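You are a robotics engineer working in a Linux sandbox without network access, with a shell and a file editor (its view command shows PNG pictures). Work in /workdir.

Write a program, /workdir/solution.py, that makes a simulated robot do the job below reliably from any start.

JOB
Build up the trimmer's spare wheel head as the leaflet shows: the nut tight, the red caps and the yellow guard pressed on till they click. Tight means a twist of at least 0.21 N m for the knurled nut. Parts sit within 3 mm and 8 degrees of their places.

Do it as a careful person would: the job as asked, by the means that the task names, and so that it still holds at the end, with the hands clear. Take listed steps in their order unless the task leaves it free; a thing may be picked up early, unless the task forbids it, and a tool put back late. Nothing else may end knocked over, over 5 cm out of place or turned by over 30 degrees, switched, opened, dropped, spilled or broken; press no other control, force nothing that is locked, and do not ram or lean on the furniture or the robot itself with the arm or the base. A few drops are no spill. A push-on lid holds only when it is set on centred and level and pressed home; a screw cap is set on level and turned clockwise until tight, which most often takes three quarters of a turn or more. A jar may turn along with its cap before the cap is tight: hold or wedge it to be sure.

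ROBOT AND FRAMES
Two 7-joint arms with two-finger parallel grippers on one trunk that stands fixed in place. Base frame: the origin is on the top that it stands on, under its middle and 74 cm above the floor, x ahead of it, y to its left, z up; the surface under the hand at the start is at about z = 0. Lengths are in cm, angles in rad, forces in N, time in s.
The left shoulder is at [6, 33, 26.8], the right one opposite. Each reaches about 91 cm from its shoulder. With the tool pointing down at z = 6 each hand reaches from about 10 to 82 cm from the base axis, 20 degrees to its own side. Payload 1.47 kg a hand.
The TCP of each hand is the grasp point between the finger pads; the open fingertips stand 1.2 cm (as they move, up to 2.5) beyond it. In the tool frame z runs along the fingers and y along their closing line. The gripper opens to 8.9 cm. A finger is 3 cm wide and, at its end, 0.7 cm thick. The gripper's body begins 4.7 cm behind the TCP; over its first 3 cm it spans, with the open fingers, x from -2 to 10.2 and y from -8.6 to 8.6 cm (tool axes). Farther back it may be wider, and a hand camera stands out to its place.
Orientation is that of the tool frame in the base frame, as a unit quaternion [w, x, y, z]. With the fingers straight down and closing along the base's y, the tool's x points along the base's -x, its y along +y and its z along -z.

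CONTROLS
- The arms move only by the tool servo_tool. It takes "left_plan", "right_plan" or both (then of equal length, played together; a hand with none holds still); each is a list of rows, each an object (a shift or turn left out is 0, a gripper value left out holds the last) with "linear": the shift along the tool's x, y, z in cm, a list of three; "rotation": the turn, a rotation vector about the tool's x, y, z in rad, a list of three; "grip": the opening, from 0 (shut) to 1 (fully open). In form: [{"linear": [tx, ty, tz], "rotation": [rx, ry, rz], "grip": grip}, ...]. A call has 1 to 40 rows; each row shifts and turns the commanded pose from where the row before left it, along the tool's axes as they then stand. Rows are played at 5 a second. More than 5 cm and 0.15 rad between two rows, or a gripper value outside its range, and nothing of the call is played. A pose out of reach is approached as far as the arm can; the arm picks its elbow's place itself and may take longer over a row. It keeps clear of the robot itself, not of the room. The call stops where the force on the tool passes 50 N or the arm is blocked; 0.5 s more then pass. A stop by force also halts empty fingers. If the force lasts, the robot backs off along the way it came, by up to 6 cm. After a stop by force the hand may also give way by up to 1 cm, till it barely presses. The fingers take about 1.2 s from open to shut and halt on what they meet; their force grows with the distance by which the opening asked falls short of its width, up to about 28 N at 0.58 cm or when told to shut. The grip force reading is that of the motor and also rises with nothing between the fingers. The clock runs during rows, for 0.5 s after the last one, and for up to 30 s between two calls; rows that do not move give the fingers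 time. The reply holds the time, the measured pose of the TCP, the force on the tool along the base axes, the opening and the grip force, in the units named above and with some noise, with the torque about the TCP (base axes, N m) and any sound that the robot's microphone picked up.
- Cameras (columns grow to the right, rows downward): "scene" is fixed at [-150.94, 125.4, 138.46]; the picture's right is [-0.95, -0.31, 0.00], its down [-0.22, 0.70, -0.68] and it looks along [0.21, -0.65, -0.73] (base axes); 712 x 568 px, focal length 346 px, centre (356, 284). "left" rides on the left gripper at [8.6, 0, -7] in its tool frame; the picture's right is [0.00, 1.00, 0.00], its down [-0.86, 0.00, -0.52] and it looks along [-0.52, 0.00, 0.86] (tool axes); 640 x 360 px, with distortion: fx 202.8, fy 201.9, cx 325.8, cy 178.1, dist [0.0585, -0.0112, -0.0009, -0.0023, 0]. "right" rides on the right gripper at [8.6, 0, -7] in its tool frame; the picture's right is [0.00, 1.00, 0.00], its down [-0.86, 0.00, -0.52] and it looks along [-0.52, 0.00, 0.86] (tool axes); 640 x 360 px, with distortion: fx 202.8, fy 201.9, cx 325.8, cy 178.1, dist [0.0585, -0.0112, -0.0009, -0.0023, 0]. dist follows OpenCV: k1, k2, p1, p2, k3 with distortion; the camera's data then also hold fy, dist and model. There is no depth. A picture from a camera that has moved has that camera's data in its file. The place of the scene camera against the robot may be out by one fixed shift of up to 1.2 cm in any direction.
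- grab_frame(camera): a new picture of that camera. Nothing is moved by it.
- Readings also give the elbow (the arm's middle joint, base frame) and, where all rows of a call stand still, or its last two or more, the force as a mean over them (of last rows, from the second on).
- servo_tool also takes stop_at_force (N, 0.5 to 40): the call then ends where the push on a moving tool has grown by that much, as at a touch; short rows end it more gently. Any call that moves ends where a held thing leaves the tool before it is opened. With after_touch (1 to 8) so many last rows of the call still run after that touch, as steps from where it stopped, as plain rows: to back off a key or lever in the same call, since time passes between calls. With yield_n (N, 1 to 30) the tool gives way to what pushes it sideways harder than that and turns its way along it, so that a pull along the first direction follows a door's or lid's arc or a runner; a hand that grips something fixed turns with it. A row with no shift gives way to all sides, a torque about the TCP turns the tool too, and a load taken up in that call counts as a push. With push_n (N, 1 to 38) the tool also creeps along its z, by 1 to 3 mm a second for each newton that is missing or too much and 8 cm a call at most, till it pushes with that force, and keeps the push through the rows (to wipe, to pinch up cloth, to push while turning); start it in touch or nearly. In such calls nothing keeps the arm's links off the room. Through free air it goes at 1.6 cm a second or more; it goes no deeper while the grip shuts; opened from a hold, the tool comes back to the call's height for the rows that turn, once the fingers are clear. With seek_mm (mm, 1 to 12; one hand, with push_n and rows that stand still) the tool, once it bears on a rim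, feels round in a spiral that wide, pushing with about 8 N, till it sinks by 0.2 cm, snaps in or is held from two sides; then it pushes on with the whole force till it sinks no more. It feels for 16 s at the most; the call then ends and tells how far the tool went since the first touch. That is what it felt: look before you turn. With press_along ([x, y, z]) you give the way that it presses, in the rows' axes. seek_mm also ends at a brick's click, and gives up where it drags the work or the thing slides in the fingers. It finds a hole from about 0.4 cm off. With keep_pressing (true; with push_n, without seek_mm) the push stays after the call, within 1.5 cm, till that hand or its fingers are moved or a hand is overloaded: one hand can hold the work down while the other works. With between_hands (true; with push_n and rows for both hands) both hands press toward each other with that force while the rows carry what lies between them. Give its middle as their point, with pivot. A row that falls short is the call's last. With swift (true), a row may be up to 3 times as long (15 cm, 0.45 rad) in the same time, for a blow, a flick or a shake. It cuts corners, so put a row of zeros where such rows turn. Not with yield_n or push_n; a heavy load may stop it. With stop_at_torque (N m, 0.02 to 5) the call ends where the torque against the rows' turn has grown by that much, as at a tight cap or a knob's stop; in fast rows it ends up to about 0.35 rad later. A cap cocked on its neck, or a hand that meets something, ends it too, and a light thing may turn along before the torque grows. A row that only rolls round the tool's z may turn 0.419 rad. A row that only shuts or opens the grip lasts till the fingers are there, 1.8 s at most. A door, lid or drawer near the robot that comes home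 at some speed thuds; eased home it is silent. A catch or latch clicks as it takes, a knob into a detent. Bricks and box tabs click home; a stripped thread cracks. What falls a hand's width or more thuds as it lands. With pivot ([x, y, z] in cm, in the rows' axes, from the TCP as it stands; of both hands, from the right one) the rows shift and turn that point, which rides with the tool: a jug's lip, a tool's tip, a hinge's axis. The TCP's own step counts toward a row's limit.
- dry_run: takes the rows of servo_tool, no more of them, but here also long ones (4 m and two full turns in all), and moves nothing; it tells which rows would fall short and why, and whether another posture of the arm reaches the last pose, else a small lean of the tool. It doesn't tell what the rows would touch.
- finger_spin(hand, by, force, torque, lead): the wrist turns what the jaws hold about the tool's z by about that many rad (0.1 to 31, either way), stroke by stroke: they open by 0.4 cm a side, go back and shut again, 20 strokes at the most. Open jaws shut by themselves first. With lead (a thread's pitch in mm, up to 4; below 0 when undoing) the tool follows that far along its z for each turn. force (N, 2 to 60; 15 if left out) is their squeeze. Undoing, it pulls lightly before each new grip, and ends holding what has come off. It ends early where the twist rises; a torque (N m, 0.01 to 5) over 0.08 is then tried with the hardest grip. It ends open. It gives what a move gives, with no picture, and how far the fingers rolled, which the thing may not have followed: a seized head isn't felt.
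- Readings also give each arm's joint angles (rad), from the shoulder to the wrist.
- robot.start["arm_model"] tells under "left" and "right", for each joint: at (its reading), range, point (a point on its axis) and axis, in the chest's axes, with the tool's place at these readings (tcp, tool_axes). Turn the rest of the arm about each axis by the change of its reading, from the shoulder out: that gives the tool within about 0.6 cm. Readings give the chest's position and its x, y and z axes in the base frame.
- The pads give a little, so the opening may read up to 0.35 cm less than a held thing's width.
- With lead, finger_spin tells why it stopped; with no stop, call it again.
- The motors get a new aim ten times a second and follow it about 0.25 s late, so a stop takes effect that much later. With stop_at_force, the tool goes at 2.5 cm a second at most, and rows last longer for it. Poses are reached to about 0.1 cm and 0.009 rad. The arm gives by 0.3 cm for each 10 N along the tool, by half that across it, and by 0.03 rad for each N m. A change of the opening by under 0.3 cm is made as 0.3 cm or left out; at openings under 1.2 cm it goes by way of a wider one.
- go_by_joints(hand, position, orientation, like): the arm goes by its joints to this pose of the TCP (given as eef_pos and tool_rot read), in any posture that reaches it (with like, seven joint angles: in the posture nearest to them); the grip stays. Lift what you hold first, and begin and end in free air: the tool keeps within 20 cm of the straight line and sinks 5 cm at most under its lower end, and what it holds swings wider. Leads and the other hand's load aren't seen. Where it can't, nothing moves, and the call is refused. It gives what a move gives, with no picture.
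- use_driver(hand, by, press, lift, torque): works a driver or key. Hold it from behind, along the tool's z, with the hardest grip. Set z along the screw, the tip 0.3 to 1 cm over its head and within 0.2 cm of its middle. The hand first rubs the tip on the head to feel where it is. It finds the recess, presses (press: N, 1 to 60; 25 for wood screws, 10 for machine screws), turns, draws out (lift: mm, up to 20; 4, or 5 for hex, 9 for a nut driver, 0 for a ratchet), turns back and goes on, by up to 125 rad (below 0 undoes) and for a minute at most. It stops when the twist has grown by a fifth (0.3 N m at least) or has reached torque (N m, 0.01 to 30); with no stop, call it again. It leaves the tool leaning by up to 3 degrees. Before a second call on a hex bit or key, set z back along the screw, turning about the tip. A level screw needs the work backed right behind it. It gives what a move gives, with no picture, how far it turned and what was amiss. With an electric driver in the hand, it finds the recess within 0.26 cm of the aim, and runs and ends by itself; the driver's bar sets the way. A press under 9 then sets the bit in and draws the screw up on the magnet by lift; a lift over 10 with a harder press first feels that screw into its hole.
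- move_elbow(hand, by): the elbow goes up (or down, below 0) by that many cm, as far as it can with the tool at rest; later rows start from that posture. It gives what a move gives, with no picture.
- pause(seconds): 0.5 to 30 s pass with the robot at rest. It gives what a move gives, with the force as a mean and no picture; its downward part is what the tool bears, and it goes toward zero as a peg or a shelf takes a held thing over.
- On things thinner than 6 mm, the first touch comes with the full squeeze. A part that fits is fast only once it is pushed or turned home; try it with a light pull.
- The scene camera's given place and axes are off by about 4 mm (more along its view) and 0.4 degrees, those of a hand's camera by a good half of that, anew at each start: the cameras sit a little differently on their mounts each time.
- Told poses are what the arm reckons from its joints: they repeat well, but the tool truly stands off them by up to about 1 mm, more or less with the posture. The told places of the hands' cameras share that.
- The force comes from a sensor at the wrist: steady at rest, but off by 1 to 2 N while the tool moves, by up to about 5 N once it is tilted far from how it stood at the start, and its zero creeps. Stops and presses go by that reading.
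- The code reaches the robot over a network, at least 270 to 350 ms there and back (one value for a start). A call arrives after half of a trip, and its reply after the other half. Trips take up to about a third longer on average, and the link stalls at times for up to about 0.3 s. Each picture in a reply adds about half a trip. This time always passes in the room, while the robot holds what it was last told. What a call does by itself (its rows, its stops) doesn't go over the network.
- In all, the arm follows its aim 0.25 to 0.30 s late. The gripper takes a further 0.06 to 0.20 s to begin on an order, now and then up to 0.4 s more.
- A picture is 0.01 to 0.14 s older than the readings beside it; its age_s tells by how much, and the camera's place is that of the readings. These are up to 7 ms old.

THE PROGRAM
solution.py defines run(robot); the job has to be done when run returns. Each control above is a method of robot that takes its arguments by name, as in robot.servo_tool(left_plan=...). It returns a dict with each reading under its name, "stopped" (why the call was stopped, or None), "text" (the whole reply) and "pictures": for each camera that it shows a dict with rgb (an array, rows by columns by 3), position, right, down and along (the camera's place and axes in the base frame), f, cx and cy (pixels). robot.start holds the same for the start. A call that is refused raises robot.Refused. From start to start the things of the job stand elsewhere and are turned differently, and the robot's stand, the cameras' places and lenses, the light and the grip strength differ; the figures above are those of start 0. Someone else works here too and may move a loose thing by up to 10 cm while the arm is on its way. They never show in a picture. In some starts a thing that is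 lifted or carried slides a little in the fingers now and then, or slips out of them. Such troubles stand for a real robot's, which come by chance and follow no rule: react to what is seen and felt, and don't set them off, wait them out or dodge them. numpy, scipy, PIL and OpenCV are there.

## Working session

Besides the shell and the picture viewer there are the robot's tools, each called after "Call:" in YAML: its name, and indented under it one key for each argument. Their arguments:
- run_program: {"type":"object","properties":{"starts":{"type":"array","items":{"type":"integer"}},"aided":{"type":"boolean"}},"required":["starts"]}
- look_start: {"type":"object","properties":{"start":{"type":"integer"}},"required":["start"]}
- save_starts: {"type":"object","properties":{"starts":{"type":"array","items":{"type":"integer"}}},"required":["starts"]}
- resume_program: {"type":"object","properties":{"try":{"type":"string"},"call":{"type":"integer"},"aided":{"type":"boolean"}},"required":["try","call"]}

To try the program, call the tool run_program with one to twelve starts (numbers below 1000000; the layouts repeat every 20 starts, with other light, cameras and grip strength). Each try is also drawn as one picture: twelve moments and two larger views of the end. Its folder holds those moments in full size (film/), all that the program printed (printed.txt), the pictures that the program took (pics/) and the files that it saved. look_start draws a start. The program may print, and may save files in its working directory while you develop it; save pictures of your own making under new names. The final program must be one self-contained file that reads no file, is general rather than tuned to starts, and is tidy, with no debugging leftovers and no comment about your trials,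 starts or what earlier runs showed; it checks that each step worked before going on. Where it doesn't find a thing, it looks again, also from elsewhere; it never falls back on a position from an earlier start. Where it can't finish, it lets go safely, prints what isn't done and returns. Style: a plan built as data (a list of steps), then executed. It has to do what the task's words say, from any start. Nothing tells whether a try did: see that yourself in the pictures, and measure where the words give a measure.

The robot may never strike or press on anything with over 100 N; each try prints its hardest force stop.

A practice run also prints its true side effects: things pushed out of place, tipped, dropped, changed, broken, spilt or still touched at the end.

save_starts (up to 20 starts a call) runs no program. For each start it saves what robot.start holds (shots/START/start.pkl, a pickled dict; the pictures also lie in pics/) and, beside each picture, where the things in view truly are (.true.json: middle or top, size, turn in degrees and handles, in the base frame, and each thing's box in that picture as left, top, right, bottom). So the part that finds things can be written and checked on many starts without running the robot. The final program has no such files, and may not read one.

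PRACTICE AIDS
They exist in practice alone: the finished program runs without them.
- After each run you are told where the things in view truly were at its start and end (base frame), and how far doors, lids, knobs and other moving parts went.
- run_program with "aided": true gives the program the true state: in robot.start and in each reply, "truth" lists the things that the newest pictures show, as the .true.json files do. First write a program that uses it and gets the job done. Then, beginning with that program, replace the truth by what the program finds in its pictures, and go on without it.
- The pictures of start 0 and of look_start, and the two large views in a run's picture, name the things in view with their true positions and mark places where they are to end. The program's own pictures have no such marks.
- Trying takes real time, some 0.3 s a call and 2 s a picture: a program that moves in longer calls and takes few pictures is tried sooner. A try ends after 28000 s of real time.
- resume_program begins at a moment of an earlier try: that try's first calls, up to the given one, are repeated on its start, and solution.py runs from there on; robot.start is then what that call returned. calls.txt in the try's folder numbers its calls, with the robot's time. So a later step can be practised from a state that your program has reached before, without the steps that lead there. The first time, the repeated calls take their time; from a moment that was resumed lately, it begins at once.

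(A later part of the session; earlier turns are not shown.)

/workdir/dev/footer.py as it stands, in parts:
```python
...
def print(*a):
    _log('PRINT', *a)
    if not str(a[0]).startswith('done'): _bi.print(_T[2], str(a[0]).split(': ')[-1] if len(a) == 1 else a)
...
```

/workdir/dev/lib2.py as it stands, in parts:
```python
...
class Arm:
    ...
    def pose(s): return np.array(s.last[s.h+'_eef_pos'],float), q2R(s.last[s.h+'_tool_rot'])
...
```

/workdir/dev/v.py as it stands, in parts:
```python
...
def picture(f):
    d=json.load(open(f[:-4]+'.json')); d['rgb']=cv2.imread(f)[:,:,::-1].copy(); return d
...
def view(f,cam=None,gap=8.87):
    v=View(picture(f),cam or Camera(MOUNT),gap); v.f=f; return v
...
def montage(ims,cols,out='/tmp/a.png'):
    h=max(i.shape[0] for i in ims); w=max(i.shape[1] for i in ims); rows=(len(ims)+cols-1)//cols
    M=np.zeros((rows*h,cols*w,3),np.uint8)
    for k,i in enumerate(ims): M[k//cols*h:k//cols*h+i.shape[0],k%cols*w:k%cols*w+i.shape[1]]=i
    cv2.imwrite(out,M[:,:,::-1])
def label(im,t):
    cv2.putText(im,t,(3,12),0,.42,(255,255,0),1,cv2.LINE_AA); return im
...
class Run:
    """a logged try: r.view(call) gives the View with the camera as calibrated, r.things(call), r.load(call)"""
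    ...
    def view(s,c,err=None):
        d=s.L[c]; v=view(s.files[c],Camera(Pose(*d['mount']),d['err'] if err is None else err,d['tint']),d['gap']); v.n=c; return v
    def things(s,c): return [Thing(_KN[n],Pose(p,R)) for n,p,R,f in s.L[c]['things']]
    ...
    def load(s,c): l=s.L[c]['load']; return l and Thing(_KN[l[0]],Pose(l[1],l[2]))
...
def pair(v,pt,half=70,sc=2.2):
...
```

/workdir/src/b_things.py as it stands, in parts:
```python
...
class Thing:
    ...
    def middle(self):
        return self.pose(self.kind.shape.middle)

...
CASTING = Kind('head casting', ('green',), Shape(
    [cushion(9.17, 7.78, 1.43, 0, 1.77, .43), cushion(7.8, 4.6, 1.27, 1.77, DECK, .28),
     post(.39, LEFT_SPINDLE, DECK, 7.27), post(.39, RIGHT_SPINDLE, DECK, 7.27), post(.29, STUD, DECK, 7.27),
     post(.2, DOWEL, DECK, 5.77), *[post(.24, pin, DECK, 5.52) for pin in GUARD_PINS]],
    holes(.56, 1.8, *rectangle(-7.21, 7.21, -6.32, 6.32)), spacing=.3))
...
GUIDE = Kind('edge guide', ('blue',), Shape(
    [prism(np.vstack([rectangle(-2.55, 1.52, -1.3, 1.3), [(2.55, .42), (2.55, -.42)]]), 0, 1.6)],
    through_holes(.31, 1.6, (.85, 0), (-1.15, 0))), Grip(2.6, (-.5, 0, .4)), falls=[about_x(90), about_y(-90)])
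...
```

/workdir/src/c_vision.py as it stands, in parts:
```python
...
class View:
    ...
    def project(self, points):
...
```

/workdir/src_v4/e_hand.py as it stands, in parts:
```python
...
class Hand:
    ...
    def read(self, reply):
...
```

```bash
cd /workdir && sed -n 1,290p src/f_job.py
```

```text
# ---------------------------------------------------------------- grasps

ROOM = [(.8, .8), (.6, .45), (.4, .25), (.25, .1)]       # slack of each finger and margin around the hand, roomiest first
PITCHES = (0, 10, 20, 28, -10, -20, -28)
RUN_UP = {SHIELD: 20, NUT: 10}      # flat parts that lie upside down are taken at this pitch, to be tipped the farther


@dataclass
class Grasp:
    pose: Pose
    width: float
    cost: float
    rest_pitch: float           # the tool's pitch at which the part is to be set down
    ready: bool = False         # whether the part can be set on as it is held
    gap: float = FULL_GAP


def least_height(pitch):
    """How high the middle of the fingertips must stay for their lower corner to clear the floor."""
    return .27 + 1.52 * np.sin(np.radians(abs(pitch)))


def upright_grasps(thing):
    """Grasps with which a standing part can be set on. The nut can be spun only by an upright tool."""
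    kind, grip = thing.kind, thing.kind.grip
    for pitch, yaw in product(PITCHES, range(0, 360, 15) if kind.round else (grip.yaw, grip.yaw + 180)):
        tips = about_z(yaw * kind.round) @ (*grip.tips[:2], max(grip.tips[2], least_height(pitch)))
        pose = thing.pose @ backed(tool_pose(tips, yaw, pitch), fingertip(grip.width))
        yield Grasp(pose, grip.width, 3 * bool(pitch) + abs(pitch) / 20 + .5 * (pitch < 0), pitch, kind is not NUT or not pitch)


def steepest_rest(load, gap, pitch):
    """The tool's pitch, as near as may be to a given one, at which the held part meets the floor before the hand."""
    for pitch in np.linspace(pitch, 0, 1 + int(abs(pitch) / 2)):
        pose = tool_pose((0, 0, 0), 0, pitch)
        if lowest(pose, gap) > Thing(load.kind, pose @ load.pose).foot + .16:
            break
    return pitch


def loose_grasps(thing):
    """Grasps with which a fallen part can be tipped upright and, failing these, any part be moved as it lies."""
    up, points = thing.pose.R[:, 2], thing.pose(thing.kind.shape.points)
    flat_axis = min(thing.pose.R.T[::-1] if not thing.kind.round else [up], key=lambda axis: abs(axis[2]))
    underside = points[points[:, 2] < thing.foot + .8] - thing.middle

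    def across(tips, yaw, pitch, cost, tipping=0):
        pose = tool_pose((*tips[:2], thing.foot + least_height(pitch)), yaw, pitch)
        local = pose.inverse()(points)
        spans = local[(np.abs(local[:, 0]) < 1.6) & (local[:, 2] < 0), 1]
        if len(spans) and .5 < np.ptp(spans) < 8.2:
            centre = Pose((0, (spans.min() + spans.max()) / 2, -fingertip(np.ptp(spans))))
            yield Grasp(pose @ centre, np.ptp(spans), cost, max(pitch - tipping, -72))

    for yaw in heading(flat_axis) + np.arange(0, 360, 30 if thing.kind.round and abs(up[2]) > .9 else 90):
        away = about_z(yaw)[:, 0]
        if thing.fallen and (away @ up < -.25 or up[2] < -.98):
            tips = thing.middle + away * max((underside @ away).max() - 2.25, -1.4)
            yield from across(tips, yaw, RUN_UP.get(thing.kind, 0) * (up[2] < -.8), 0, thing.pose.tilt)
        for pitch, shift in product(PITCHES, (0, .8, -.8)):
            yield from across(thing.middle + shift * away, yaw, pitch, 8 + abs(pitch) / 10 + abs(shift))


# ---------------------------------------------------------------- the work

HOVER = 7.8         # the height of a part's underside just over the spindles
CLEAR = 13.5        # the height of the TCP well over the finished head


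@dataclass
class Step:
    what: str
    kind: Kind
    seat: Pose              # the part's place on the casting
    depth: float            # how far it goes onto its pins
    finish: Callable        # what makes it fast and checks it, once it is set on


class Fitter:
    def __init__(self, robot):
        self.robot, self.bench = robot, Bench()
        self.hands = [Hand(robot, name) for name in SHOULDERS]
        self.at_work = self.hands[1]
        self.missed = []        # the poses of grasps that failed

    # ------------------------------------------------------------ getting about

    def way_is_clear(self, hand, goals, gap, margin):
        """Tells whether the hand and its load pass from the first pose through the others without a touch."""
        things, shape = self.bench.obstacles(), hand_shape(round(gap, 1), margin, 1.2)
        poses = hand.path(goals, 2, 12)[len(hand.path(goals[:1], 2, 12)) - 1:]
        if not all(hand.suits(pose, lenient=True) and lowest(pose, gap) > 1.2 for pose in poses):
            return False
        return not any(collides(shape, pose, things) or hand.load and collides(with_margin(hand.load.kind), pose @ hand.load.pose, things)
                       for pose in [poses[-1], *poses])

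    def route(self, hand, goal, gap):
        """Poses that lead up, over everything in the way and down to the goal; None if there are none."""
        start, ways, things = hand.pose, [], self.bench.obstacles()
        if any(collides(hand_shape(round(gap, 1), .1), goal.raised(height), things) for height in (0, 2, 4, 8)):
            return None
        for lift in (0, 2, 4, 7, 11, 16):
            height = min(max(start.p[2], goal.p[2]) + lift, max(28, start.p[2]))
            first, last = [Pose((*end.p[:2], height), end.R) if lift else end for end in (start, goal)]
            ways.append((lift, [first, last]))
            for cost, spot in ((8, start.p[:2]), (8, goal.p[:2]), (12, (32, 24 * hand.side))):
                ways.append((lift + cost, [first, *[hand.swung(end, (*spot, height)) for end in (start, goal)], last]))
        for margin in (1., .25):
            for _, way in sorted(ways, key=lambda way: way[0]):
                if self.way_is_clear(hand, way, min(gap, hand.gap), margin):
                    return way + [goal]
        return None

    def travel(self, hand, goal, gap=None, then=()):
        """Takes the hand to a pose from which it can go on through further ones. Returns whether there was a way."""
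        if self.at_work is not hand:
            self.park()
            self.at_work = hand
        way = self.route(hand, goal, gap or hand.gap)
        if not (way and hand.reaches([*way, *then])):
            return False
        for pose in way:
            if not hand.pose.near(pose, .3, 1.2):
                hand.go(pose, 2.5 if hand.load else 4.5, gap if gap and gap < hand.gap - .3 else None)
        if gap and abs(hand.gap - gap) > .3:
            hand.set_gap(gap)
        return True

    def park(self):
        """Takes the hand at work out to its own side."""
        hand = self.at_work
        if not any(self.travel(hand, tool_pose((29, 48 * hand.side, 24), yaw * hand.side)) for yaw in (90, 180, 0)):
            raise Trouble(f'the {hand.name} hand has no way out')

    # ------------------------------------------------------------ finding things

    def views_from(self, hand, stations):
        """A view from each station (position, yaw and pitch) that the hand can get to."""
        for station in stations:
            if hand.suits(tool_pose(*station)) and self.travel(hand, tool_pose(*station), FULL_GAP):
                yield hand.look()

    def views_of(self, hand, thing):
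        """Close views of a thing from clearly different sides, those with the freest sight first."""
        sights = []
        for pitch, yaw in product((0, 15, -15, 30), range(0, 360, 36)):
            pose = backed(tool_pose(thing.middle, yaw, pitch), 8)
            if hand.suits(pose):
                eye = pose(hand.camera.mount.p)
                sights.append((8 * self.bench.hidden_share(eye, thing) + abs(pitch) / 20, pose, unit(eye - thing.middle)))
        while sights:
            sights.sort(key=lambda sight: sight[0] + abs(hand.wind(sight[1]) - hand.wind(hand.pose)) / 200)
            _, pose, ray = sights.pop(0)
            if self.travel(hand, pose, FULL_GAP):
                sights = [sight for sight in sights if sight[2] @ ray < np.cos(np.radians(32))]
                yield hand.look()

    def find_casting(self, hand):
        middle = self.bench.leaflet.pose.p[1]
        stations = [((x, middle + y * hand.side, 24), 90 * hand.side) for x, y in ((31, -3), (31, -11), (31, 8), (24, -3))]
        if not any(map(self.bench.find_casting, self.views_from(hand, stations))):
            raise Trouble('the casting was not found')

    def calibrate(self, hand):
        """Finds how the hand's camera sits on its mount, from views of the casting with the tool turned."""
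        casting = self.bench.casting
        yaws = np.array([0, 90, 180]) * hand.side
        views = list(self.views_from(hand, [(casting.pose((0, 0, CLEAR)) + about_z(yaw) @ (2, 0, 0), yaw) for yaw in yaws]))
        hand.camera.error, casting.pose, support = mount_error(views or [hand.look()], casting)
        if support < .35:
            raise Trouble(f'the {hand.name} camera could not be checked on the casting')

    def survey(self):
        left = self.hands[0]
        for hand in self.hands:
            hand.go(Pose((min(hand.pose.p[0], 31), hand.pose.p[1], max(hand.pose.p[2], 26)), hand.pose.R))
        if not any(map(self.bench.find_leaflet, self.views_from(left, [((31, y, 26), 0, 25) for y in (3, 15, -9)]))):
            raise Trouble('the leaflet was not found')
        self.find_casting(left)
        for hand in self.hands:
            self.calibrate(hand)
            middle = self.bench.casting.pose.p[1]
            for view in self.views_from(hand, [((31, middle + y * hand.side, 24), 90 * hand.side) for y in (14, 32)]):
                self.bench.note(view)

    def search(self):
        """Views from all over the bench, with the hand at work first."""
        middle = self.bench.casting.pose.p[1]
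        for x, z, yaw, ys in ((31, 24, 90, (-4, 14, 32)), (26, 20, 0, (0, 20, 36)), (32, 20, 180, (0, 20, 36))):
            for hand in sorted(self.hands, key=lambda hand: hand is not self.at_work):
                yield from self.views_from(hand, [((x, middle + y * hand.side, z), yaw * hand.side) for y in ys])

    def find(self, kind):
        """The likeliest loose part of this kind; where none is well known, it is searched for."""
        for view in chain([None], self.search()):
            if view:
                self.bench.note(view)
            part = self.bench.likeliest(kind)
            if part and part.score > .5:
                break
        if not part:
            raise Trouble(f'the {kind.name} was not found')
        return part

    def inspect(self, hand, thing):
        """Looks at a part from two sides. Returns it as it stands, with the views."""
        for _ in range(3):
            views = list(islice(self.views_of(hand, thing), 2))
            if len(views) < 2:
                return None, views
            for view in views:
                self.bench.note(view)
            expected, thing = thing, self.bench.locate(views, thing)
            if not thing:
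                self.bench.refute(expected)
                raise Trouble(f'no {expected.kind.name} was where it had been seen')
            if length(thing.middle - expected.middle) < 3:
                break
        return thing, views

    # ------------------------------------------------------------ taking a part

    def room(self, pose, width, floor, but=None):
        """The index of the roomiest way for the hand to stand open at a pose; None if it can't."""
        things = [thing for thing in self.bench.obstacles(but) if thing.top > floor + .25]
        if lowest(pose, width) > floor + .15:
            for index, (slack, margin) in enumerate(ROOM):
                if not collides(hand_shape(round(width + 2 * slack, 1), margin), pose, things):
                    return index
        return None

    def grasps(self, hand, thing):
        """The grasps for which there is room, the best first."""
        grasps = [] if thing.fallen else list(upright_grasps(thing))
        if thing.fallen or thing.kind in (GUIDE, GUARD):
            grasps += loose_grasps(thing)
        for grasp in grasps:
            wind = hand.wind(grasp.pose)
            grasp.cost += abs(wind - hand.wind(hand.pose)) / 200 + abs(wind - 180) / 300
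            grasp.cost += 3 * sum(grasp.pose.near(pose, 1.5, 35) for pose in self.missed)
            if grasp.ready and not thing.kind.round:
                grasp.cost += abs(hand.wind(self.bench.casting.pose @ thing.pose.inverse() @ grasp.pose) - 180) / 100
        fitting = []
        for grasp in sorted(grasps, key=lambda grasp: grasp.cost):
            if len(fitting) < 30 and hand.suits(grasp.pose):
                room = self.room(grasp.pose, grasp.width, thing.foot, but=thing)
                if room is not None:
                    grasp.cost += .3 * room ** 2
                    grasp.gap = min(grasp.width + 2 * ROOM[room][0], FULL_GAP)
                    fitting.append(grasp)
        return sorted(fitting, key=lambda grasp: grasp.cost)

    def close_on(self, hand, thing, grasp, views):
        """Takes the part, after a last look between the open fingers."""
        self.missed.append(grasp.pose)
        self.bench.doubted.append(thing)
        hand.go(backed(grasp.pose, 3))
        if hand.feel_to(grasp.pose, .4) and length(hand.pose.p - grasp.pose.p) > .3:
            raise Trouble(f'the fingers met something on the way to the {thing.kind.name}')
        view, exact = hand.look(), thing
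        if self.bench.hidden_share(view.camera.p, thing) < .4:
            seen, support = refit([view], thing, [.1, .1, .03, 0, 0, .01])
            if support * max(view.fill(seen), .5) < .15 or length(seen.middle - thing.middle) > .3:
                raise Trouble(f'the {thing.kind.name} was not between the fingers')
            exact = refit(views + [view], thing, [.1, .1, .1, .003, .003, .02], (2, 1.5))[0]
        if not hand.grip(exact, grasp.width):
            hand.set_gap(grasp.gap)
            raise Trouble(f'the fingers did not close on the {thing.kind.name}')
        hand.rest_pitch = grasp.rest_pitch
        self.missed.pop()
        self.bench.doubted.pop()
        if thing.kind is NUT and length(thing.pose.p - self.bench.casting.pose((*STUD, 6.5))) < .7:
            self.unscrew(hand)
        self.bench.loose.remove(thing)
        hand.go(hand.pose.raised(1.5), .5)

    def unscrew(self, hand):
        """Spins the held nut off the stud, for a new start."""
        load = hand.load
        if not any('come off' in hand.spin(-25, torque=.6, lead=-1.) for _ in range(6)):
            raise Trouble('the nut did not come off')
        hand.load = load

    def pick_up(self, thing):
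        """Picks a part up with whichever hand gets at it. Returns the grasp; None if there is none."""
        for hand in sorted(self.hands, key=lambda hand: (hand.failures, length(thing.middle[:2] - hand.shoulder))):
            found, views = self.inspect(hand, thing)
            for grasp in self.grasps(hand, found) if found else []:
```

```bash
cd /workdir && sed -n 290,540p src/f_job.py; cat dev/v.py; cat dev/f.sh; ls runs | tail -5
```

```text
            for grasp in self.grasps(hand, found) if found else []:
                if self.travel(hand, backed(grasp.pose, 5), grasp.gap, then=[grasp.pose]):
                    self.close_on(hand, found, grasp, views)
                    return grasp
        return None

    def make_room(self, thing):
        """Moves aside the nearest part that hems in this one."""
        neighbours = [other for other in self.bench.loose if other.kind.grip and .7 < length(other.middle - thing.middle) < 9]
        for other in sorted(neighbours, key=lambda other: length(other.middle - thing.middle)):
            if self.pick_up(other):
                return self.set_down(self.at_work)
        self.bench.refute(thing)
        raise Trouble(f'the {thing.kind.name} can\'t be got at')

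    def take(self, kind):
        """Returns the hand that holds a part of this kind, upright and ready to be set on."""
        thing = self.find(kind)
        for _ in range(6):
            grasp = self.pick_up(thing)
            if not grasp:
                self.make_room(thing)
            elif not grasp.ready:
                thing = self.set_down(self.at_work)
            else:
                return self.at_work
        raise Trouble(f'the {kind.name} could not be taken upright')

    def resting_poses(self, hand, pitch):
        """Poses of the tool at this pitch in which the held part stands on a free spot, each with the floor's height."""
        load, steep = hand.load, pitch < -35
        winds = sorted((90, 60, 270, 300) if steep else range(45, 345, 45), key=lambda wind: abs(wind - hand.wind(hand.pose)))
        spots = self.bench.free_spots(hand.shoulder, hand.pose.p, load.kind.shape.radius)
        for spot, wind in product(islice((spot for spot in spots if spot[0] > 21 or not steep), 120), winds):
            pose = tool_pose((0, 0, 0), heading(spot[:2] - hand.shoulder) + wind, pitch)
            part = Thing(load.kind, pose @ load.pose)
            pose = pose.shifted(spot - [*part.middle[:2], part.foot])
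            awkward = part.pose.tilt > 48 and abs(wrap(heading(part.pose.R[:, 2]) - hand.bearing(pose))) > 125
            footprint = (pose @ load.pose)(with_margin(load.kind).corners)
            if hand.suits(pose) and not awkward and self.bench.is_free(outline_of(footprint), .5) and self.room(pose, hand.gap, spot[2]) == 0:
                yield pose, spot[2]

    def set_down(self, hand):
        """Stands the held part on a free spot, tipped as far as the arm can, and returns it."""
        steepest = steepest_rest(hand.load, hand.gap, hand.rest_pitch)
        for pitch in (steepest, .85 * steepest, 0):
            for pose, floor in islice(self.resting_poses(hand, pitch), 0, 48, 3):
                if self.travel(hand, pose.raised(4), then=[pose]) and hand.wrist_at(pose)[2] > 8.5:
                    hand.move(pose.raised(1.2), 1.)
                    if hand.feel_to(pose.raised(-.6), .15):
                        return self.let_go(hand, floor)
                    hand.move(pose.raised(4), 1.)
        raise Trouble(f'there is no place to set the {hand.load.kind.name} down')

    def let_go(self, hand, floor):
        part = hand.release(.8)
        if part.pose.tilt < 48:
            part.pose = level(*part.pose.p[:2], floor, part.pose.yaw)
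        self.bench.loose.append(part)
        hand.move(hand.pose.raised(5), 1.)
        return part

    # ------------------------------------------------------------ setting a part on

    def placings(self, hand, step):
        """Ways to set the held part on, the best first: its seat as turned, the height to let go at, the fingers' slack."""
        load, choices = hand.load, []
        for yaw in range(0, 360, 15) if load.kind.round else [0]:
            seat = step.seat @ level(0, 0, 0, yaw)
            pose = self.bench.casting.pose @ seat @ load.pose.inverse()
            for drop in np.arange(0, max(step.depth - .4, .1), .1) if hand.suits(pose) else []:
                room = self.room(pose.raised(drop), load.kind.grip.width, DECK)
                if room is not None:
                    cost = 3 * drop + .4 * room + abs(hand.wind(pose) - hand.wind(hand.pose)) / 400 + abs(hand.wind(pose) - 180) / 300
                    choices.append((cost, seat, drop, min(ROOM[room][0], .4)))
                    break
        return [choice[1:] for choice in sorted(choices, key=lambda choice: choice[0])]

    def check_hold(self, hand):
        """Looks at the held part over the casting, and corrects the places of both."""
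        view, bench, expected = hand.look(), self.bench, hand.held
        reaches = (6, 4, 2.5, 1.5, 1.5)
        held, support = refit([view], expected, [.1, .03, .03, .01, .05, .01], reaches, axes=hand.pose.R)
        shift = held.middle - expected.middle
        hand.load.pose = hand.load.pose.shifted(shift @ hand.pose.R)
        if support < .25 or not Pose(held.middle, held.pose.R).near(Pose(expected.middle, expected.pose.R), .3, 6):
            raise Trouble(f'the {held.kind.name} slid in the fingers')
        casting, support = refit([view], bench.casting, [.3, .3, .1, .001, .001, .004], reaches, [held, *bench.fitted])
        if support < .3:
            self.set_down(hand)
            self.find_casting(hand)
            raise Trouble('the casting was not where it had been seen')
        bench.casting = casting

    def set_on(self, hand, step):
        """Lowers the held part onto its pins and lets go, unless it has yet to be screwed on."""
        def tool(height):
            return self.bench.casting.pose @ seat.raised(height) @ hand.load.pose.inverse()

        def is_on():
            return hand.pose.p[2] < tool(drop).p[2] + min((step.depth - drop) / 2, .5)

        hover = HOVER - step.seat.p[2]
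        for seat, drop, slack in self.placings(hand, step):
            if self.travel(hand, tool(hover + 2), then=[tool(drop)]):
                break
        else:
            raise OutOfReach(f'there is no room for the {hand.name} hand to set the {step.kind.name} on')
        hand.clicked = False
        for _ in range(3):
            hand.go(tool(hover + .3), 1.)
            self.check_hold(hand)
            hand.settle(tool(hover))
            hand.feel_to(tool(drop or -.15))
            if step.kind is NUT:
                if hand.stands_over(tool(0), .18):
                    return
            else:
                if not is_on():
                    hand.servo([{}] * 3, push_n=10, seek_mm=4, press_along=(-UP @ hand.pose.R).tolist())
                if is_on():
                    self.bench.loose.append(hand.release(slack))
                    return
            hand.go(hand.pose.raised(tool(hover + .3).p[2] - hand.pose.p[2]), .3)
        raise Trouble(f'the {step.kind.name} did not go on')

    def check_seat(self, hand, step):
        """Lifts the hand and looks, from other sides too if need be, whether the part sits at its place."""
        part = Thing(step.kind, self.bench.casting.pose @ step.seat)
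        hand.go(hand.pose.raised(CLEAR - hand.pose.p[2]), 1.)
        hand.set_gap(FULL_GAP)
        if not any(self.bench.shows_seated(view, part) for view in chain([hand.look()], islice(self.views_of(hand, part), 2))):
            raise Trouble(f'the {step.kind.name} does not sit at its place')

    def press_home(self, hand, step):
        """Presses on the part with the shut fingertips, ever harder, till it clicks."""
        top = (self.bench.casting.pose @ step.seat)((*step.kind.grip.tips[:2], step.kind.shape.corners[:, 2].max()))
        pose = backed(tool_pose(top, attitude(hand.pose)[0]), fingertip(0))
        hand.go(hand.pose.raised(pose.p[2] + 1.6 - hand.pose.p[2]), 1.)
        hand.set_gap(0)
        hand.go(pose.raised(1))
        if hand.feel_to(pose.raised(-.5)):
            for force in (20, 30, 38):
                if not hand.clicked:
                    hand.servo([{}] * 5, push_n=force)
            if not hand.clicked:
                hand.move(hand.pose.raised(-2), .1, stop_at_force=40)
        hand.go(hand.pose.raised(3), 1.)
        if not hand.clicked:
            raise Trouble(f'the {step.kind.name} did not click')

    def screw_tight(self, hand, step):
        """Spins the held nut down till the twist has risen to well over the one asked for."""
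        self.bench.loose.append(hand.held)
        for _ in range(6):
            if 'rose to the torque' in hand.spin(20, torque=.3, lead=1.):
                return self.check_seat(hand, step)
            if hand.gap < NUT.grip.width:
                break
        hand.set_gap(NUT.grip.width + 1.6)
        raise Trouble(f'the {step.kind.name} did not come tight')

    # ------------------------------------------------------------ whole steps

    def empty_hand(self):
        """Lifts the hand at work, and sets down what it holds."""
        hand = self.at_work
        hand.move(hand.pose.raised(np.clip(CLEAR - hand.pose.p[2], 0, 4)), 1.)
        if hand.load:
            self.set_down(hand)

    def do(self, step):
        for hand in self.hands:
            hand.failures = 0
        for attempt in range(12):
            try:
                if attempt:
                    self.empty_hand()
                hand = self.take(step.kind)
                self.set_on(hand, step)
                step.finish(self, hand, step)
                self.bench.mount(step.kind, step.seat)
                return
            except Trouble as trouble:
                print(f'{step.what}: {trouble}')
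                self.at_work.failures += isinstance(trouble, OutOfReach)
                if isinstance(trouble, Dropped):
                    self.bench.expect_fallen(trouble.part)
        raise Trouble('the step failed too often')

    def look_over(self):
        """Checks that the outer parts, which hold all the others, have stayed at their places."""
        bench, hand = self.bench, self.at_work
        unseen = [part for part in bench.fitted if part.kind in (CAP, NUT, GUARD)]
        stations = [(bench.casting.pose((0, 0, CLEAR + 1)) - about_z(yaw) @ (2, 0, 0), yaw) for yaw in np.array([0, 45, -45]) * hand.side]
        for view in self.views_from(hand, stations):
            unseen = [part for part in unseen if not bench.shows_seated(view, part)]
            if not unseen:
                return
        raise Trouble('not seen at its place in the end: ' + ', '.join(part.kind.name for part in unseen))

    def leave(self):
        """Lets go of what is held and takes the hand well clear."""
        hand = self.at_work

        def lower_and_open():
            if hand.load:
                hand.feel_to(hand.pose.raised(-hand.held.foot - .5), .4)
                self.let_go(hand, hand.held.foot)

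        for action in (self.empty_hand, lower_and_open, lambda: hand.move(hand.pose.raised(26 - hand.pose.p[2]))):
            try:
                action()
            except (Trouble, self.robot.Refused) as trouble:
                print(f'on leaving: {trouble}')


PLAN = [
    Step('bush on the left spindle', BUSH, level(*LEFT_SPINDLE, DECK), 2.67, Fitter.check_seat),
    Step('bush on the right spindle', BUSH, level(*RIGHT_SPINDLE, DECK), 2.67, Fitter.check_seat),
    Step('dust shield over the bushes, lip at the back', SHIELD, level(.75, -.272, 5.), 1.6, Fitter.check_seat),
    Step('feed wheel on the left bush', FEED_WHEEL, level(*LEFT_SPINDLE, 5.25), 1.3, Fitter.check_seat),
    Step('pinch wheel on the right bush', PINCH_WHEEL, level(*RIGHT_SPINDLE, 5.25), 1.3, Fitter.check_seat),
    Step('red cap pressed on the left spindle', CAP, level(*LEFT_SPINDLE, 6.6), .67, Fitter.press_home),
    Step('red cap pressed on the right spindle', CAP, level(*RIGHT_SPINDLE, 6.6), .67, Fitter.press_home),
    Step('edge guide on stud and dowel, point to the wheels', GUIDE, level(-4.66, -.57, DECK), 1.17, Fitter.check_seat),
    Step('knurled nut tight on the stud', NUT, level(*STUD, 6.2), 0, Fitter.screw_tight),
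    Step('yellow guard pressed on the rear pins', GUARD, level(3.17, 0, DECK), .92, Fitter.press_home),
]


def run(robot):
    fitter, todo = Fitter(robot), list(PLAN)
    try:
        fitter.survey()
        while todo:
            fitter.do(todo[0])
            print('done:', todo.pop(0).what)
        fitter.look_over()
        print('done: the finished head looked over')
    except (Trouble, robot.Refused) as trouble:
        print(f'stopped: {trouble}')
        print('not done:', '; '.join(step.what for step in todo) or 'the last look at the finished head')
    fitter.leave()
import json,glob,sys,os
import numpy as np, cv2
np.set_printoptions(precision=3,suppress=True,linewidth=200)
for _f in sorted(glob.glob('/workdir/src/[a-d]_*.py')): exec(compile(open(_f).read(),_f,'exec'))
def pics(run,start): return [f for f in sorted(glob.glob(f'/workdir/runs/{run:03d}_start{start}/pics/*.png'),key=lambda f:int(f.split('/')[-1].split('_')[0])) if '/000_' not in f]
def picture(f):
    d=json.load(open(f[:-4]+'.json')); d['rgb']=cv2.imread(f)[:,:,::-1].copy(); return d
_t=np.radians(31.1)
MOUNT=Pose((8.6,0,-7),[[0,-np.cos(_t),-np.sin(_t)],[1,0,0],[0,-np.sin(_t),np.cos(_t)]])
def view(f,cam=None,gap=8.87):
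    v=View(picture(f),cam or Camera(MOUNT),gap); v.f=f; return v
def truthpose(t): return level(t['centre'][0],t['centre'][1],t['foot_top_z'][0],t['yaw']+90)
def overlay(v,items,sc=4,pad=14,gamma=.7,size=None,others=()):
    os_=[Outline(v,s,p,others) for s,p in items]; px=np.vstack([o.pixels for o in os_]+[v.project(p(s.middle))[None] for s,p in items])
    lo=np.floor(px.min(0)-pad).astype(int); hi=np.ceil(px.max(0)+pad).astype(int)
    if size: sc=size/max(hi-lo)
    M=np.array([[-sc,0,sc*hi[0]],[0,-sc,sc*hi[1]]],float)
    im=cv2.warpAffine((255*(picture(v.f)['rgb']/255)**gamma).astype(np.uint8),M,tuple(((hi-lo)*sc).astype(int)),flags=cv2.INTER_CUBIC)
    for o in os_:
        for q in o.pixels:
            cv2.circle(im,tuple(np.round((hi-q)*sc*8).astype(int)),6,(255,0,255),-1,cv2.LINE_AA,3)
    return im
def montage(ims,cols,out='/tmp/a.png'):
    h=max(i.shape[0] for i in ims); w=max(i.shape[1] for i in ims); rows=(len(ims)+cols-1)//cols
    M=np.zeros((rows*h,cols*w,3),np.uint8)
    for k,i in enumerate(ims): M[k//cols*h:k//cols*h+i.shape[0],k%cols*w:k%cols*w+i.shape[1]]=i
    cv2.imwrite(out,M[:,:,::-1])
def label(im,t):
    cv2.putText(im,t,(3,12),0,.42,(255,255,0),1,cv2.LINE_AA); return im
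import pickle,re
_KN={k.name:k for k in PARTS+[BLOCK,BOARD,CASTING,LEAFLET]}
class Run:
    """a logged try: r.view(call) gives the View with the camera as calibrated, r.things(call), r.load(call)"""
    def __init__(s,run,start):
        s.dir=f'/workdir/runs/{run:03d}_start{start}'; s.T,s.L=pickle.load(open(s.dir+'/dev.pkl','rb')); s.calls=sorted(s.L)
        s.files=dict(zip(s.calls,pics(run,start))); s.log=open(s.dir+'/log.txt').read().split('\n')
    def view(s,c,err=None):
        d=s.L[c]; v=view(s.files[c],Camera(Pose(*d['mount']),d['err'] if err is None else err,d['tint']),d['gap']); v.n=c; return v
    def things(s,c): return [Thing(_KN[n],Pose(p,R)) for n,p,R,f in s.L[c]['things']]
    def fitted(s,c): return [Thing(_KN[n],Pose(p,R)) for n,p,R,f in s.L[c]['things'] if f]
    def load(s,c): l=s.L[c]['load']; return l and Thing(_KN[l[0]],Pose(l[1],l[2]))
    def truth(s,c): return [t for t in s.T if t[0]<=c][-1]
    def at(s,word): return [int(l[1:4]) for l in s.log if word in l]
def seg(v):
    pal=np.array([(120,170,120),(0,120,0),(80,90,140),(200,200,200),(255,0,0),(0,0,255),(255,230,0),(200,140,90),(255,0,255),(0,0,0)],np.uint8)
    return pal[v.colour]
def pair(v,pt,half=70,sc=2.2):
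    c=v.project(np.array(pt,float)[None])[0].astype(int); im=(255*(picture(v.f)['rgb']/255)**.7).astype(np.uint8)
    out=[]
    for a in (im,seg(v)):
        a=cv2.copyMakeBorder(a,300,300,300,300,cv2.BORDER_CONSTANT); x,y=np.clip(c,-200,[840,560])+300
        out.append(cv2.resize(a[y-half:y+half,x-half:x+half][::-1,::-1],None,fx=sc,fy=sc,interpolation=cv2.INTER_CUBIC))
    label(out[0],str(getattr(v,'n','')))
    return out
# f.sh run start a b [width] : log lines without notes and looks
awk -F'[][ ]+' -v a=$3 -v b=$4 '$2>=a && $2<=b' /workdir/runs/$(printf %03d $1)_start$2/log.txt | grep -v -E " look$| note |^\[.*< [a-z_]+ None" | sed -E 's/^\[ *([0-9]+) +[0-9.]+\] +/\1 /; s/ +/ /g; s/the commanded pose[^"]*//; s/approached as far as the arm can//; s/\(1 is at the shoulder\)//' | cut -c1-${5:-210}
028_start149
028_start150
028_start151
028_start152
028_start153
```

```bash
cd /workdir && cat > /tmp/g.py <<'E'
exec(open('/workdir/dev/v.py').read())
r=Run(28,152)
ims=[]
for c in r.calls:
    if 250<=c<=400:
        th=[t for t in r.things(c) if t.kind is GUIDE]
        print(c, r.L[c]['h'], round(r.L[c]['gap'],1), [(t.middle.round(1), round(t.pose.yaw), round(t.pose.tilt)) for t in th], r.load(c) and r.load(c).kind.name)
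E
python /tmp/g.py; grep -n PRINT runs/028_start152/log.txt
```

```text
255 left 8.9 [(array([26.4, 27.5,  1.7]), -5, 0)] None
258 left 8.9 [(array([26.4, 27.5,  1.7]), -5, 0)] None
263 left 4.2 [(array([26.4, 27.5,  1.7]), -5, 1)] None
272 left 8.8 [(array([26.9, 20.5,  1.7]), -2, 0)] None
275 left 8.8 [(array([26.9, 20.5,  1.7]), -2, 0)] None
280 left 4.2 [(array([26.9, 21.7,  1.6]), -3, 0)] None
287 left 8.8 [(array([26.8, 21.7,  1.7]), -3, 0)] None
290 left 8.8 [(array([26.8, 21.7,  1.7]), -3, 0)] None
295 left 4.2 [(array([26.8, 21.7,  1.7]), -3, 0)] None
304 left 8.8 [(array([27.1, 16.7,  0.8]), -1, 0)] None
307 left 8.8 [(array([27.1, 16.7,  0.8]), -1, 0)] None
310 left 8.8 [(array([26.9, 11.9,  0.8]), 2, 0)] None
313 left 8.8 [(array([26.9, 11.9,  0.8]), 2, 0)] None
318 left 6.4 [(array([26.9, 11.9,  0.9]), 2, 1)] None
328 left 8.9 [(array([28.8, 19.2,  1.7]), 25, 0)] None
331 left 8.9 [(array([28.8, 19.2,  1.7]), 25, 0)] None
334 left 8.9 [(array([30.1, 24.2,  1.7]), 25, 1)] None
337 left 8.9 [(array([30.1, 24.2,  1.7]), 25, 1)] None
342 left 4.2 [(array([30.1, 24.2,  1.7]), 25, 0)] None
351 left 8.9 [(array([29.7, 19.8,  1.7]), 15, 0)] None
354 left 8.9 [(array([29.7, 19.8,  1.7]), 15, 0)] None
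359 left 4.2 [(array([30. , 22. ,  1.7]), 23, 1)] None
365 left 2.6 [] edge guide
374 left 8.9 [(array([28.4,  1.4,  5.5]), 0, 0)] None
380 right 8.9 [(array([28.4,  1.4,  5.4]), 0, 0)] None
383 right 8.9 [(array([28.4,  1.4,  5.4]), 0, 0)] None
388 right 4.5 [(array([28.4,  1.4,  5.4]), 0, 0)] None
397 right 8.9 [(array([28.4,  1.4,  5.4]), 0, 0)] None
400 right 8.9 [(array([28.4,  1.4,  5.4]), 0, 0)] None
88:[ 79  137.0] PRINT done: bush on the left spindle
131:[107  188.1] PRINT done: bush on the right spindle
173:[134  235.3] PRINT done: dust shield over the bushes, lip at the back
215:[161  283.9] PRINT done: feed wheel on the left bush
256:[186  326.5] PRINT done: pinch wheel on the right bush
301:[217  380.1] PRINT done: red cap pressed on the left spindle
347:[249  431.9] PRINT done: red cap pressed on the right spindle
371:[267  462.1] PRINT edge guide on stud and dowel, point to the wheels: the edge guide slipped out of the fingers
393:[282  485.5] PRINT edge guide on stud and dowel, point to the wheels: the edge guide slipped out of the fingers
418:[299  511.0] PRINT edge guide on stud and dowel, point to the wheels: the edge guide slipped out of the fingers
450:[323  548.8] PRINT edge guide on stud and dowel, point to the wheels: the edge guide slipped out of the fingers
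481:[346  584.0] PRINT edge guide on stud and dowel, point to the wheels: the edge guide slipped out of the fingers
526:[374  631.5] PRINT done: edge guide on stud and dowel, point to the wheels
550:[392  662.5] PRINT knurled nut tight on the stud: the knurled nut slipped out of the fingers
596:[419  890.1] PRINT done: knurled nut tight on the stud
641:[450  950.2] PRINT done: yellow guard pressed on the rear pins
649:[454  954.3] PRINT done: the finished head looked over
```

```bash
cd /workdir && cat > /tmp/g.py <<'E'
exec(open('/workdir/dev/v.py').read())
r=Run(28,152)
ims=[]
for c in (255,263,287,295,310,318,334,342,351,359):
    th=[t for t in r.things(c) if t.kind is GUIDE][0]
    v=r.view(c)
    px=v.project(th.corners); lo=px.min(0)-8; hi=px.max(0)+8
    sc=300/max(hi-lo)
    M=np.array([[-sc,0,sc*hi[0]],[0,-sc,sc*hi[1]]],float)
    im=cv2.warpAffine((255*(picture(v.f)['rgb']/255)**.7).astype(np.uint8),M,(300,300),flags=cv2.INTER_CUBIC)
    ims.append(label(im,str(c)))
montage(ims,5)
E
python /tmp/g.py; ls start0/pics; cat shots/0/pics/000_scene.true.json 2>/dev/null | head -c 2500
```

```text
000_left.json
000_left.png
000_right.json
000_right.png
000_scene.json
000_scene.png
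{"time_s": 0.0, "things": [{"name": "flanged bush", "centre": [36.6, -26.3, 1.9], "size": [1.9, 1.9, 2.0], "yaw": -84.0, "tilt": 0, "foot_top_z": [0.9, 2.9]}, {"name": "dust shield", "centre": [35.9, 30.3, 2.6], "size": [8.0, 4.5, 2.0], "yaw": 82.0, "tilt": 0, "foot_top_z": [1.6, 3.6], "box": [91, 250, 107, 261]}, {"name": "spare feed wheel", "centre": [36.1, -20.2, 1.5], "size": [3.9, 3.9, 1.2], "yaw": -166.0, "tilt": 0, "foot_top_z": [0.9, 2.1]}, {"name": "spare pinch wheel", "centre": [36.2, -15.0, 1.5], "size": [2.7, 2.7, 1.2], "yaw": -94.0, "tilt": 0, "foot_top_z": [0.9, 2.1]}, {"name": "edge guide", "centre": [28.5, 29.9, 1.7], "size": [2.6, 5.1, 1.6], "yaw": 104.0, "tilt": 0, "foot_top_z": [0.9, 2.5], "box": [104, 255, 115, 260]}, {"name": "spindle cap", "centre": [28.5, 38.7, 1.7], "size": [1.7, 1.7, 1.6], "yaw": 148.0, "tilt": 0, "foot_top_z": [0.9, 2.5]}, {"name": "knurled nut", "centre": [29.9, -20.0, 1.7], "size": [2.8, 2.8, 1.6], "yaw": -94.0, "tilt": 0, "foot_top_z": [0.9, 2.5]}, {"name": "finger guard", "centre": [35.2, 42.3, 3.1], "size": [5.6, 4.6, 4.3], "yaw": -92.0, "tilt": 0, "foot_top_z": [0.9, 5.2], "box": [72, 261, 87, 273]}, {"name": "wheel board", "centre": [30.3, -20.6, 0.5], "size": [22.0, 22.0, 0.9], "yaw": -94.0, "tilt": 0, "foot_top_z": [0.0, 0.9], "box": [141, 197, 190, 223]}, {"name": "wheel head leaflet", "centre": [59.8, 8.2, 13.3], "size": [42.0, 19.3, 26.5], "yaw": -91.0, "tilt": 0, "foot_top_z": [0.0, 26.5], "box": [34, 172, 134, 251]}, {"name": "head casting", "centre": [33.0, 7.0, 3.7], "size": [15.6, 18.4, 7.4], "yaw": -90.0, "tilt": 0, "foot_top_z": [0.0, 7.4], "box": [133, 224, 153, 244]}, {"name": "guard board", "centre": [30.2, 36.3, 0.8], "size": [22.0, 22.0, 1.6], "yaw": -92.0, "tilt": 0, "foot_top_z": [0.0, 1.6], "box": [69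, 249, 123, 284]}]}
```

View /tmp/a.png

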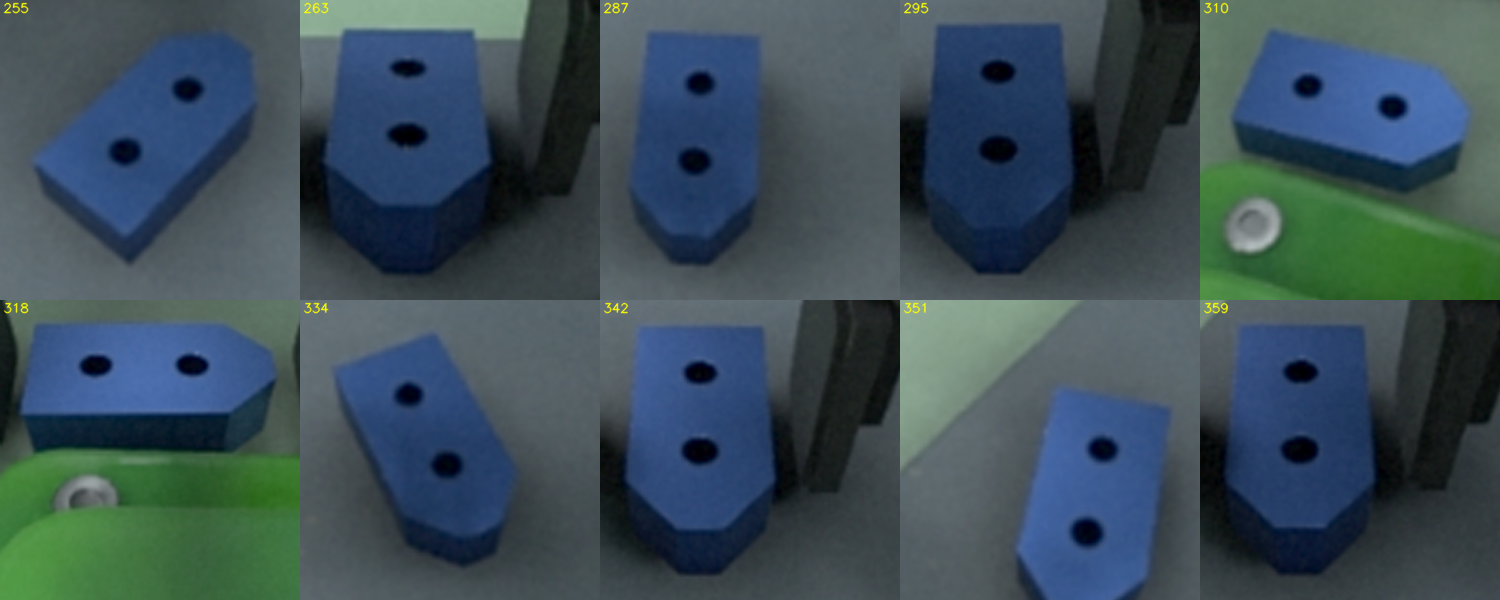

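```bash
cd /workdir && cat > /tmp/g.py <<'E'
exec(open('/workdir/dev/v.py').read())
ims=[]
for s in (152,151):
  r=Run(28,s)
  for c in r.calls[-1:]:
    th=[t for t in r.things(c) if t.kind is CASTING][0]
    v=r.view(c)
    ims.append(pair(v,th.pose((-1,0,6)),90,2.6)[0])
montage(ims,2)
E
python /tmp/g.py; ls runs/028_start152; cat dev/press.py; python dev/press.py 28 26 | tail -40
```

```text
calls.txt
dev.pkl
film
film.png
log.txt
pics
printed.txt
solution.py
import re,glob,sys
for run in sys.argv[1:]:
  for f in sorted(glob.glob(f'/workdir/runs/{int(run):03d}_start*/log.txt')):
    st=f.split('start')[1].split('/')[0]; out=[]
    for l in open(f):
        m=re.search(r'> press_home \[(\w)\w+ (\w+)',l)
        if m: out.append(f'| {m[1]}{m[2][0]}')
        m=re.search(r"\{'(push_n|stop_at_force)': (20|30|38|40)\}.* F \[([^\]]*)\]",l)
        if m and out:
            F=[float(x) for x in m[3].split(',')]; out.append(f"{m[2]}{'*' if 'snap' in l else ''}({(F[0]**2+F[1]**2)**.5:.0f})")
    print(st,' '.join(out))
140 | rr 20*(8) | lr 20*(10) | ly 20*(10)
142 | rr 20(8) 30*(14) | lr 20*(9) | ly
143 | rr 20*(8) | lr 20*(8) | ly 20(7) 30(13) 38(16) 40*(1)
144 | lr 20(8) 30*(14) | rr 20*(8) | ly 20*(10)
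145 | lr 20*(10) | rr 20(6) 30*(13) | ly 20(6) 30(11) 38(15) 40(2) | ry 20(8) 30(11) 38*(18)
146 | rr 20*(9) | lr 20*(9) | ly 20(8) 30*(15)
148 | rr 20(8) 30*(13) | lr | ly 20(5) 30*(13)
149 | rr 20*(6) | lr 20*(10) | ly 20(7) 30*(15)
150 | rr 20*(8) | lr 20*(9) | ly 20(8) 30*(16)
151 | rr 20*(9) | rr | ly 20(7) 30*(14)
152 | lr 20*(9) | rr 20(6) 30*(10) | ly 20*(9)
153 | rr 20(9) 30*(14) | lr 20*(9) | ly 20(10) 30*(15)
130 | lr 20*(9) | rr | ly 20(7) 30*(15)
131 | rr 20*(9) | rr 20*(7) | ly 20(7) 30*(14)
132 | lr 20(8) 30*(13) | rr 20*(6) | ly 20(6) 30(11) 38*(19)
133 | lr 20*(7) | rr 20*(10) | ly 20(8) 30*(15)
134 | rr 20(8) 30*(13) | lr 20*(9) | ly 20*(8)
135 | rr 20(8) 30*(13) | lr 20(8) 30*(14) | ly 20*(8)
136 | lr 20*(10) | rr 20*(6) | ly 20*(10)
137 | lr 20*(8) | rr 20(7) 30*(12) | ly 20(6) 30*(14)
138 | lr 20*(6) | rr 20(9) 30*(13) | ly 20(8) 30*(15)
139 | lr 20*(7) | rr 20(7) 30*(11) | ly 20*(9)
141 | lr 20*(8) | rr 20*(7) | ly 20(7) 30(12) 38*(18)
147 | rr 20*(9) | lr 20(7) 30*(12) | ly 20*(9)
```

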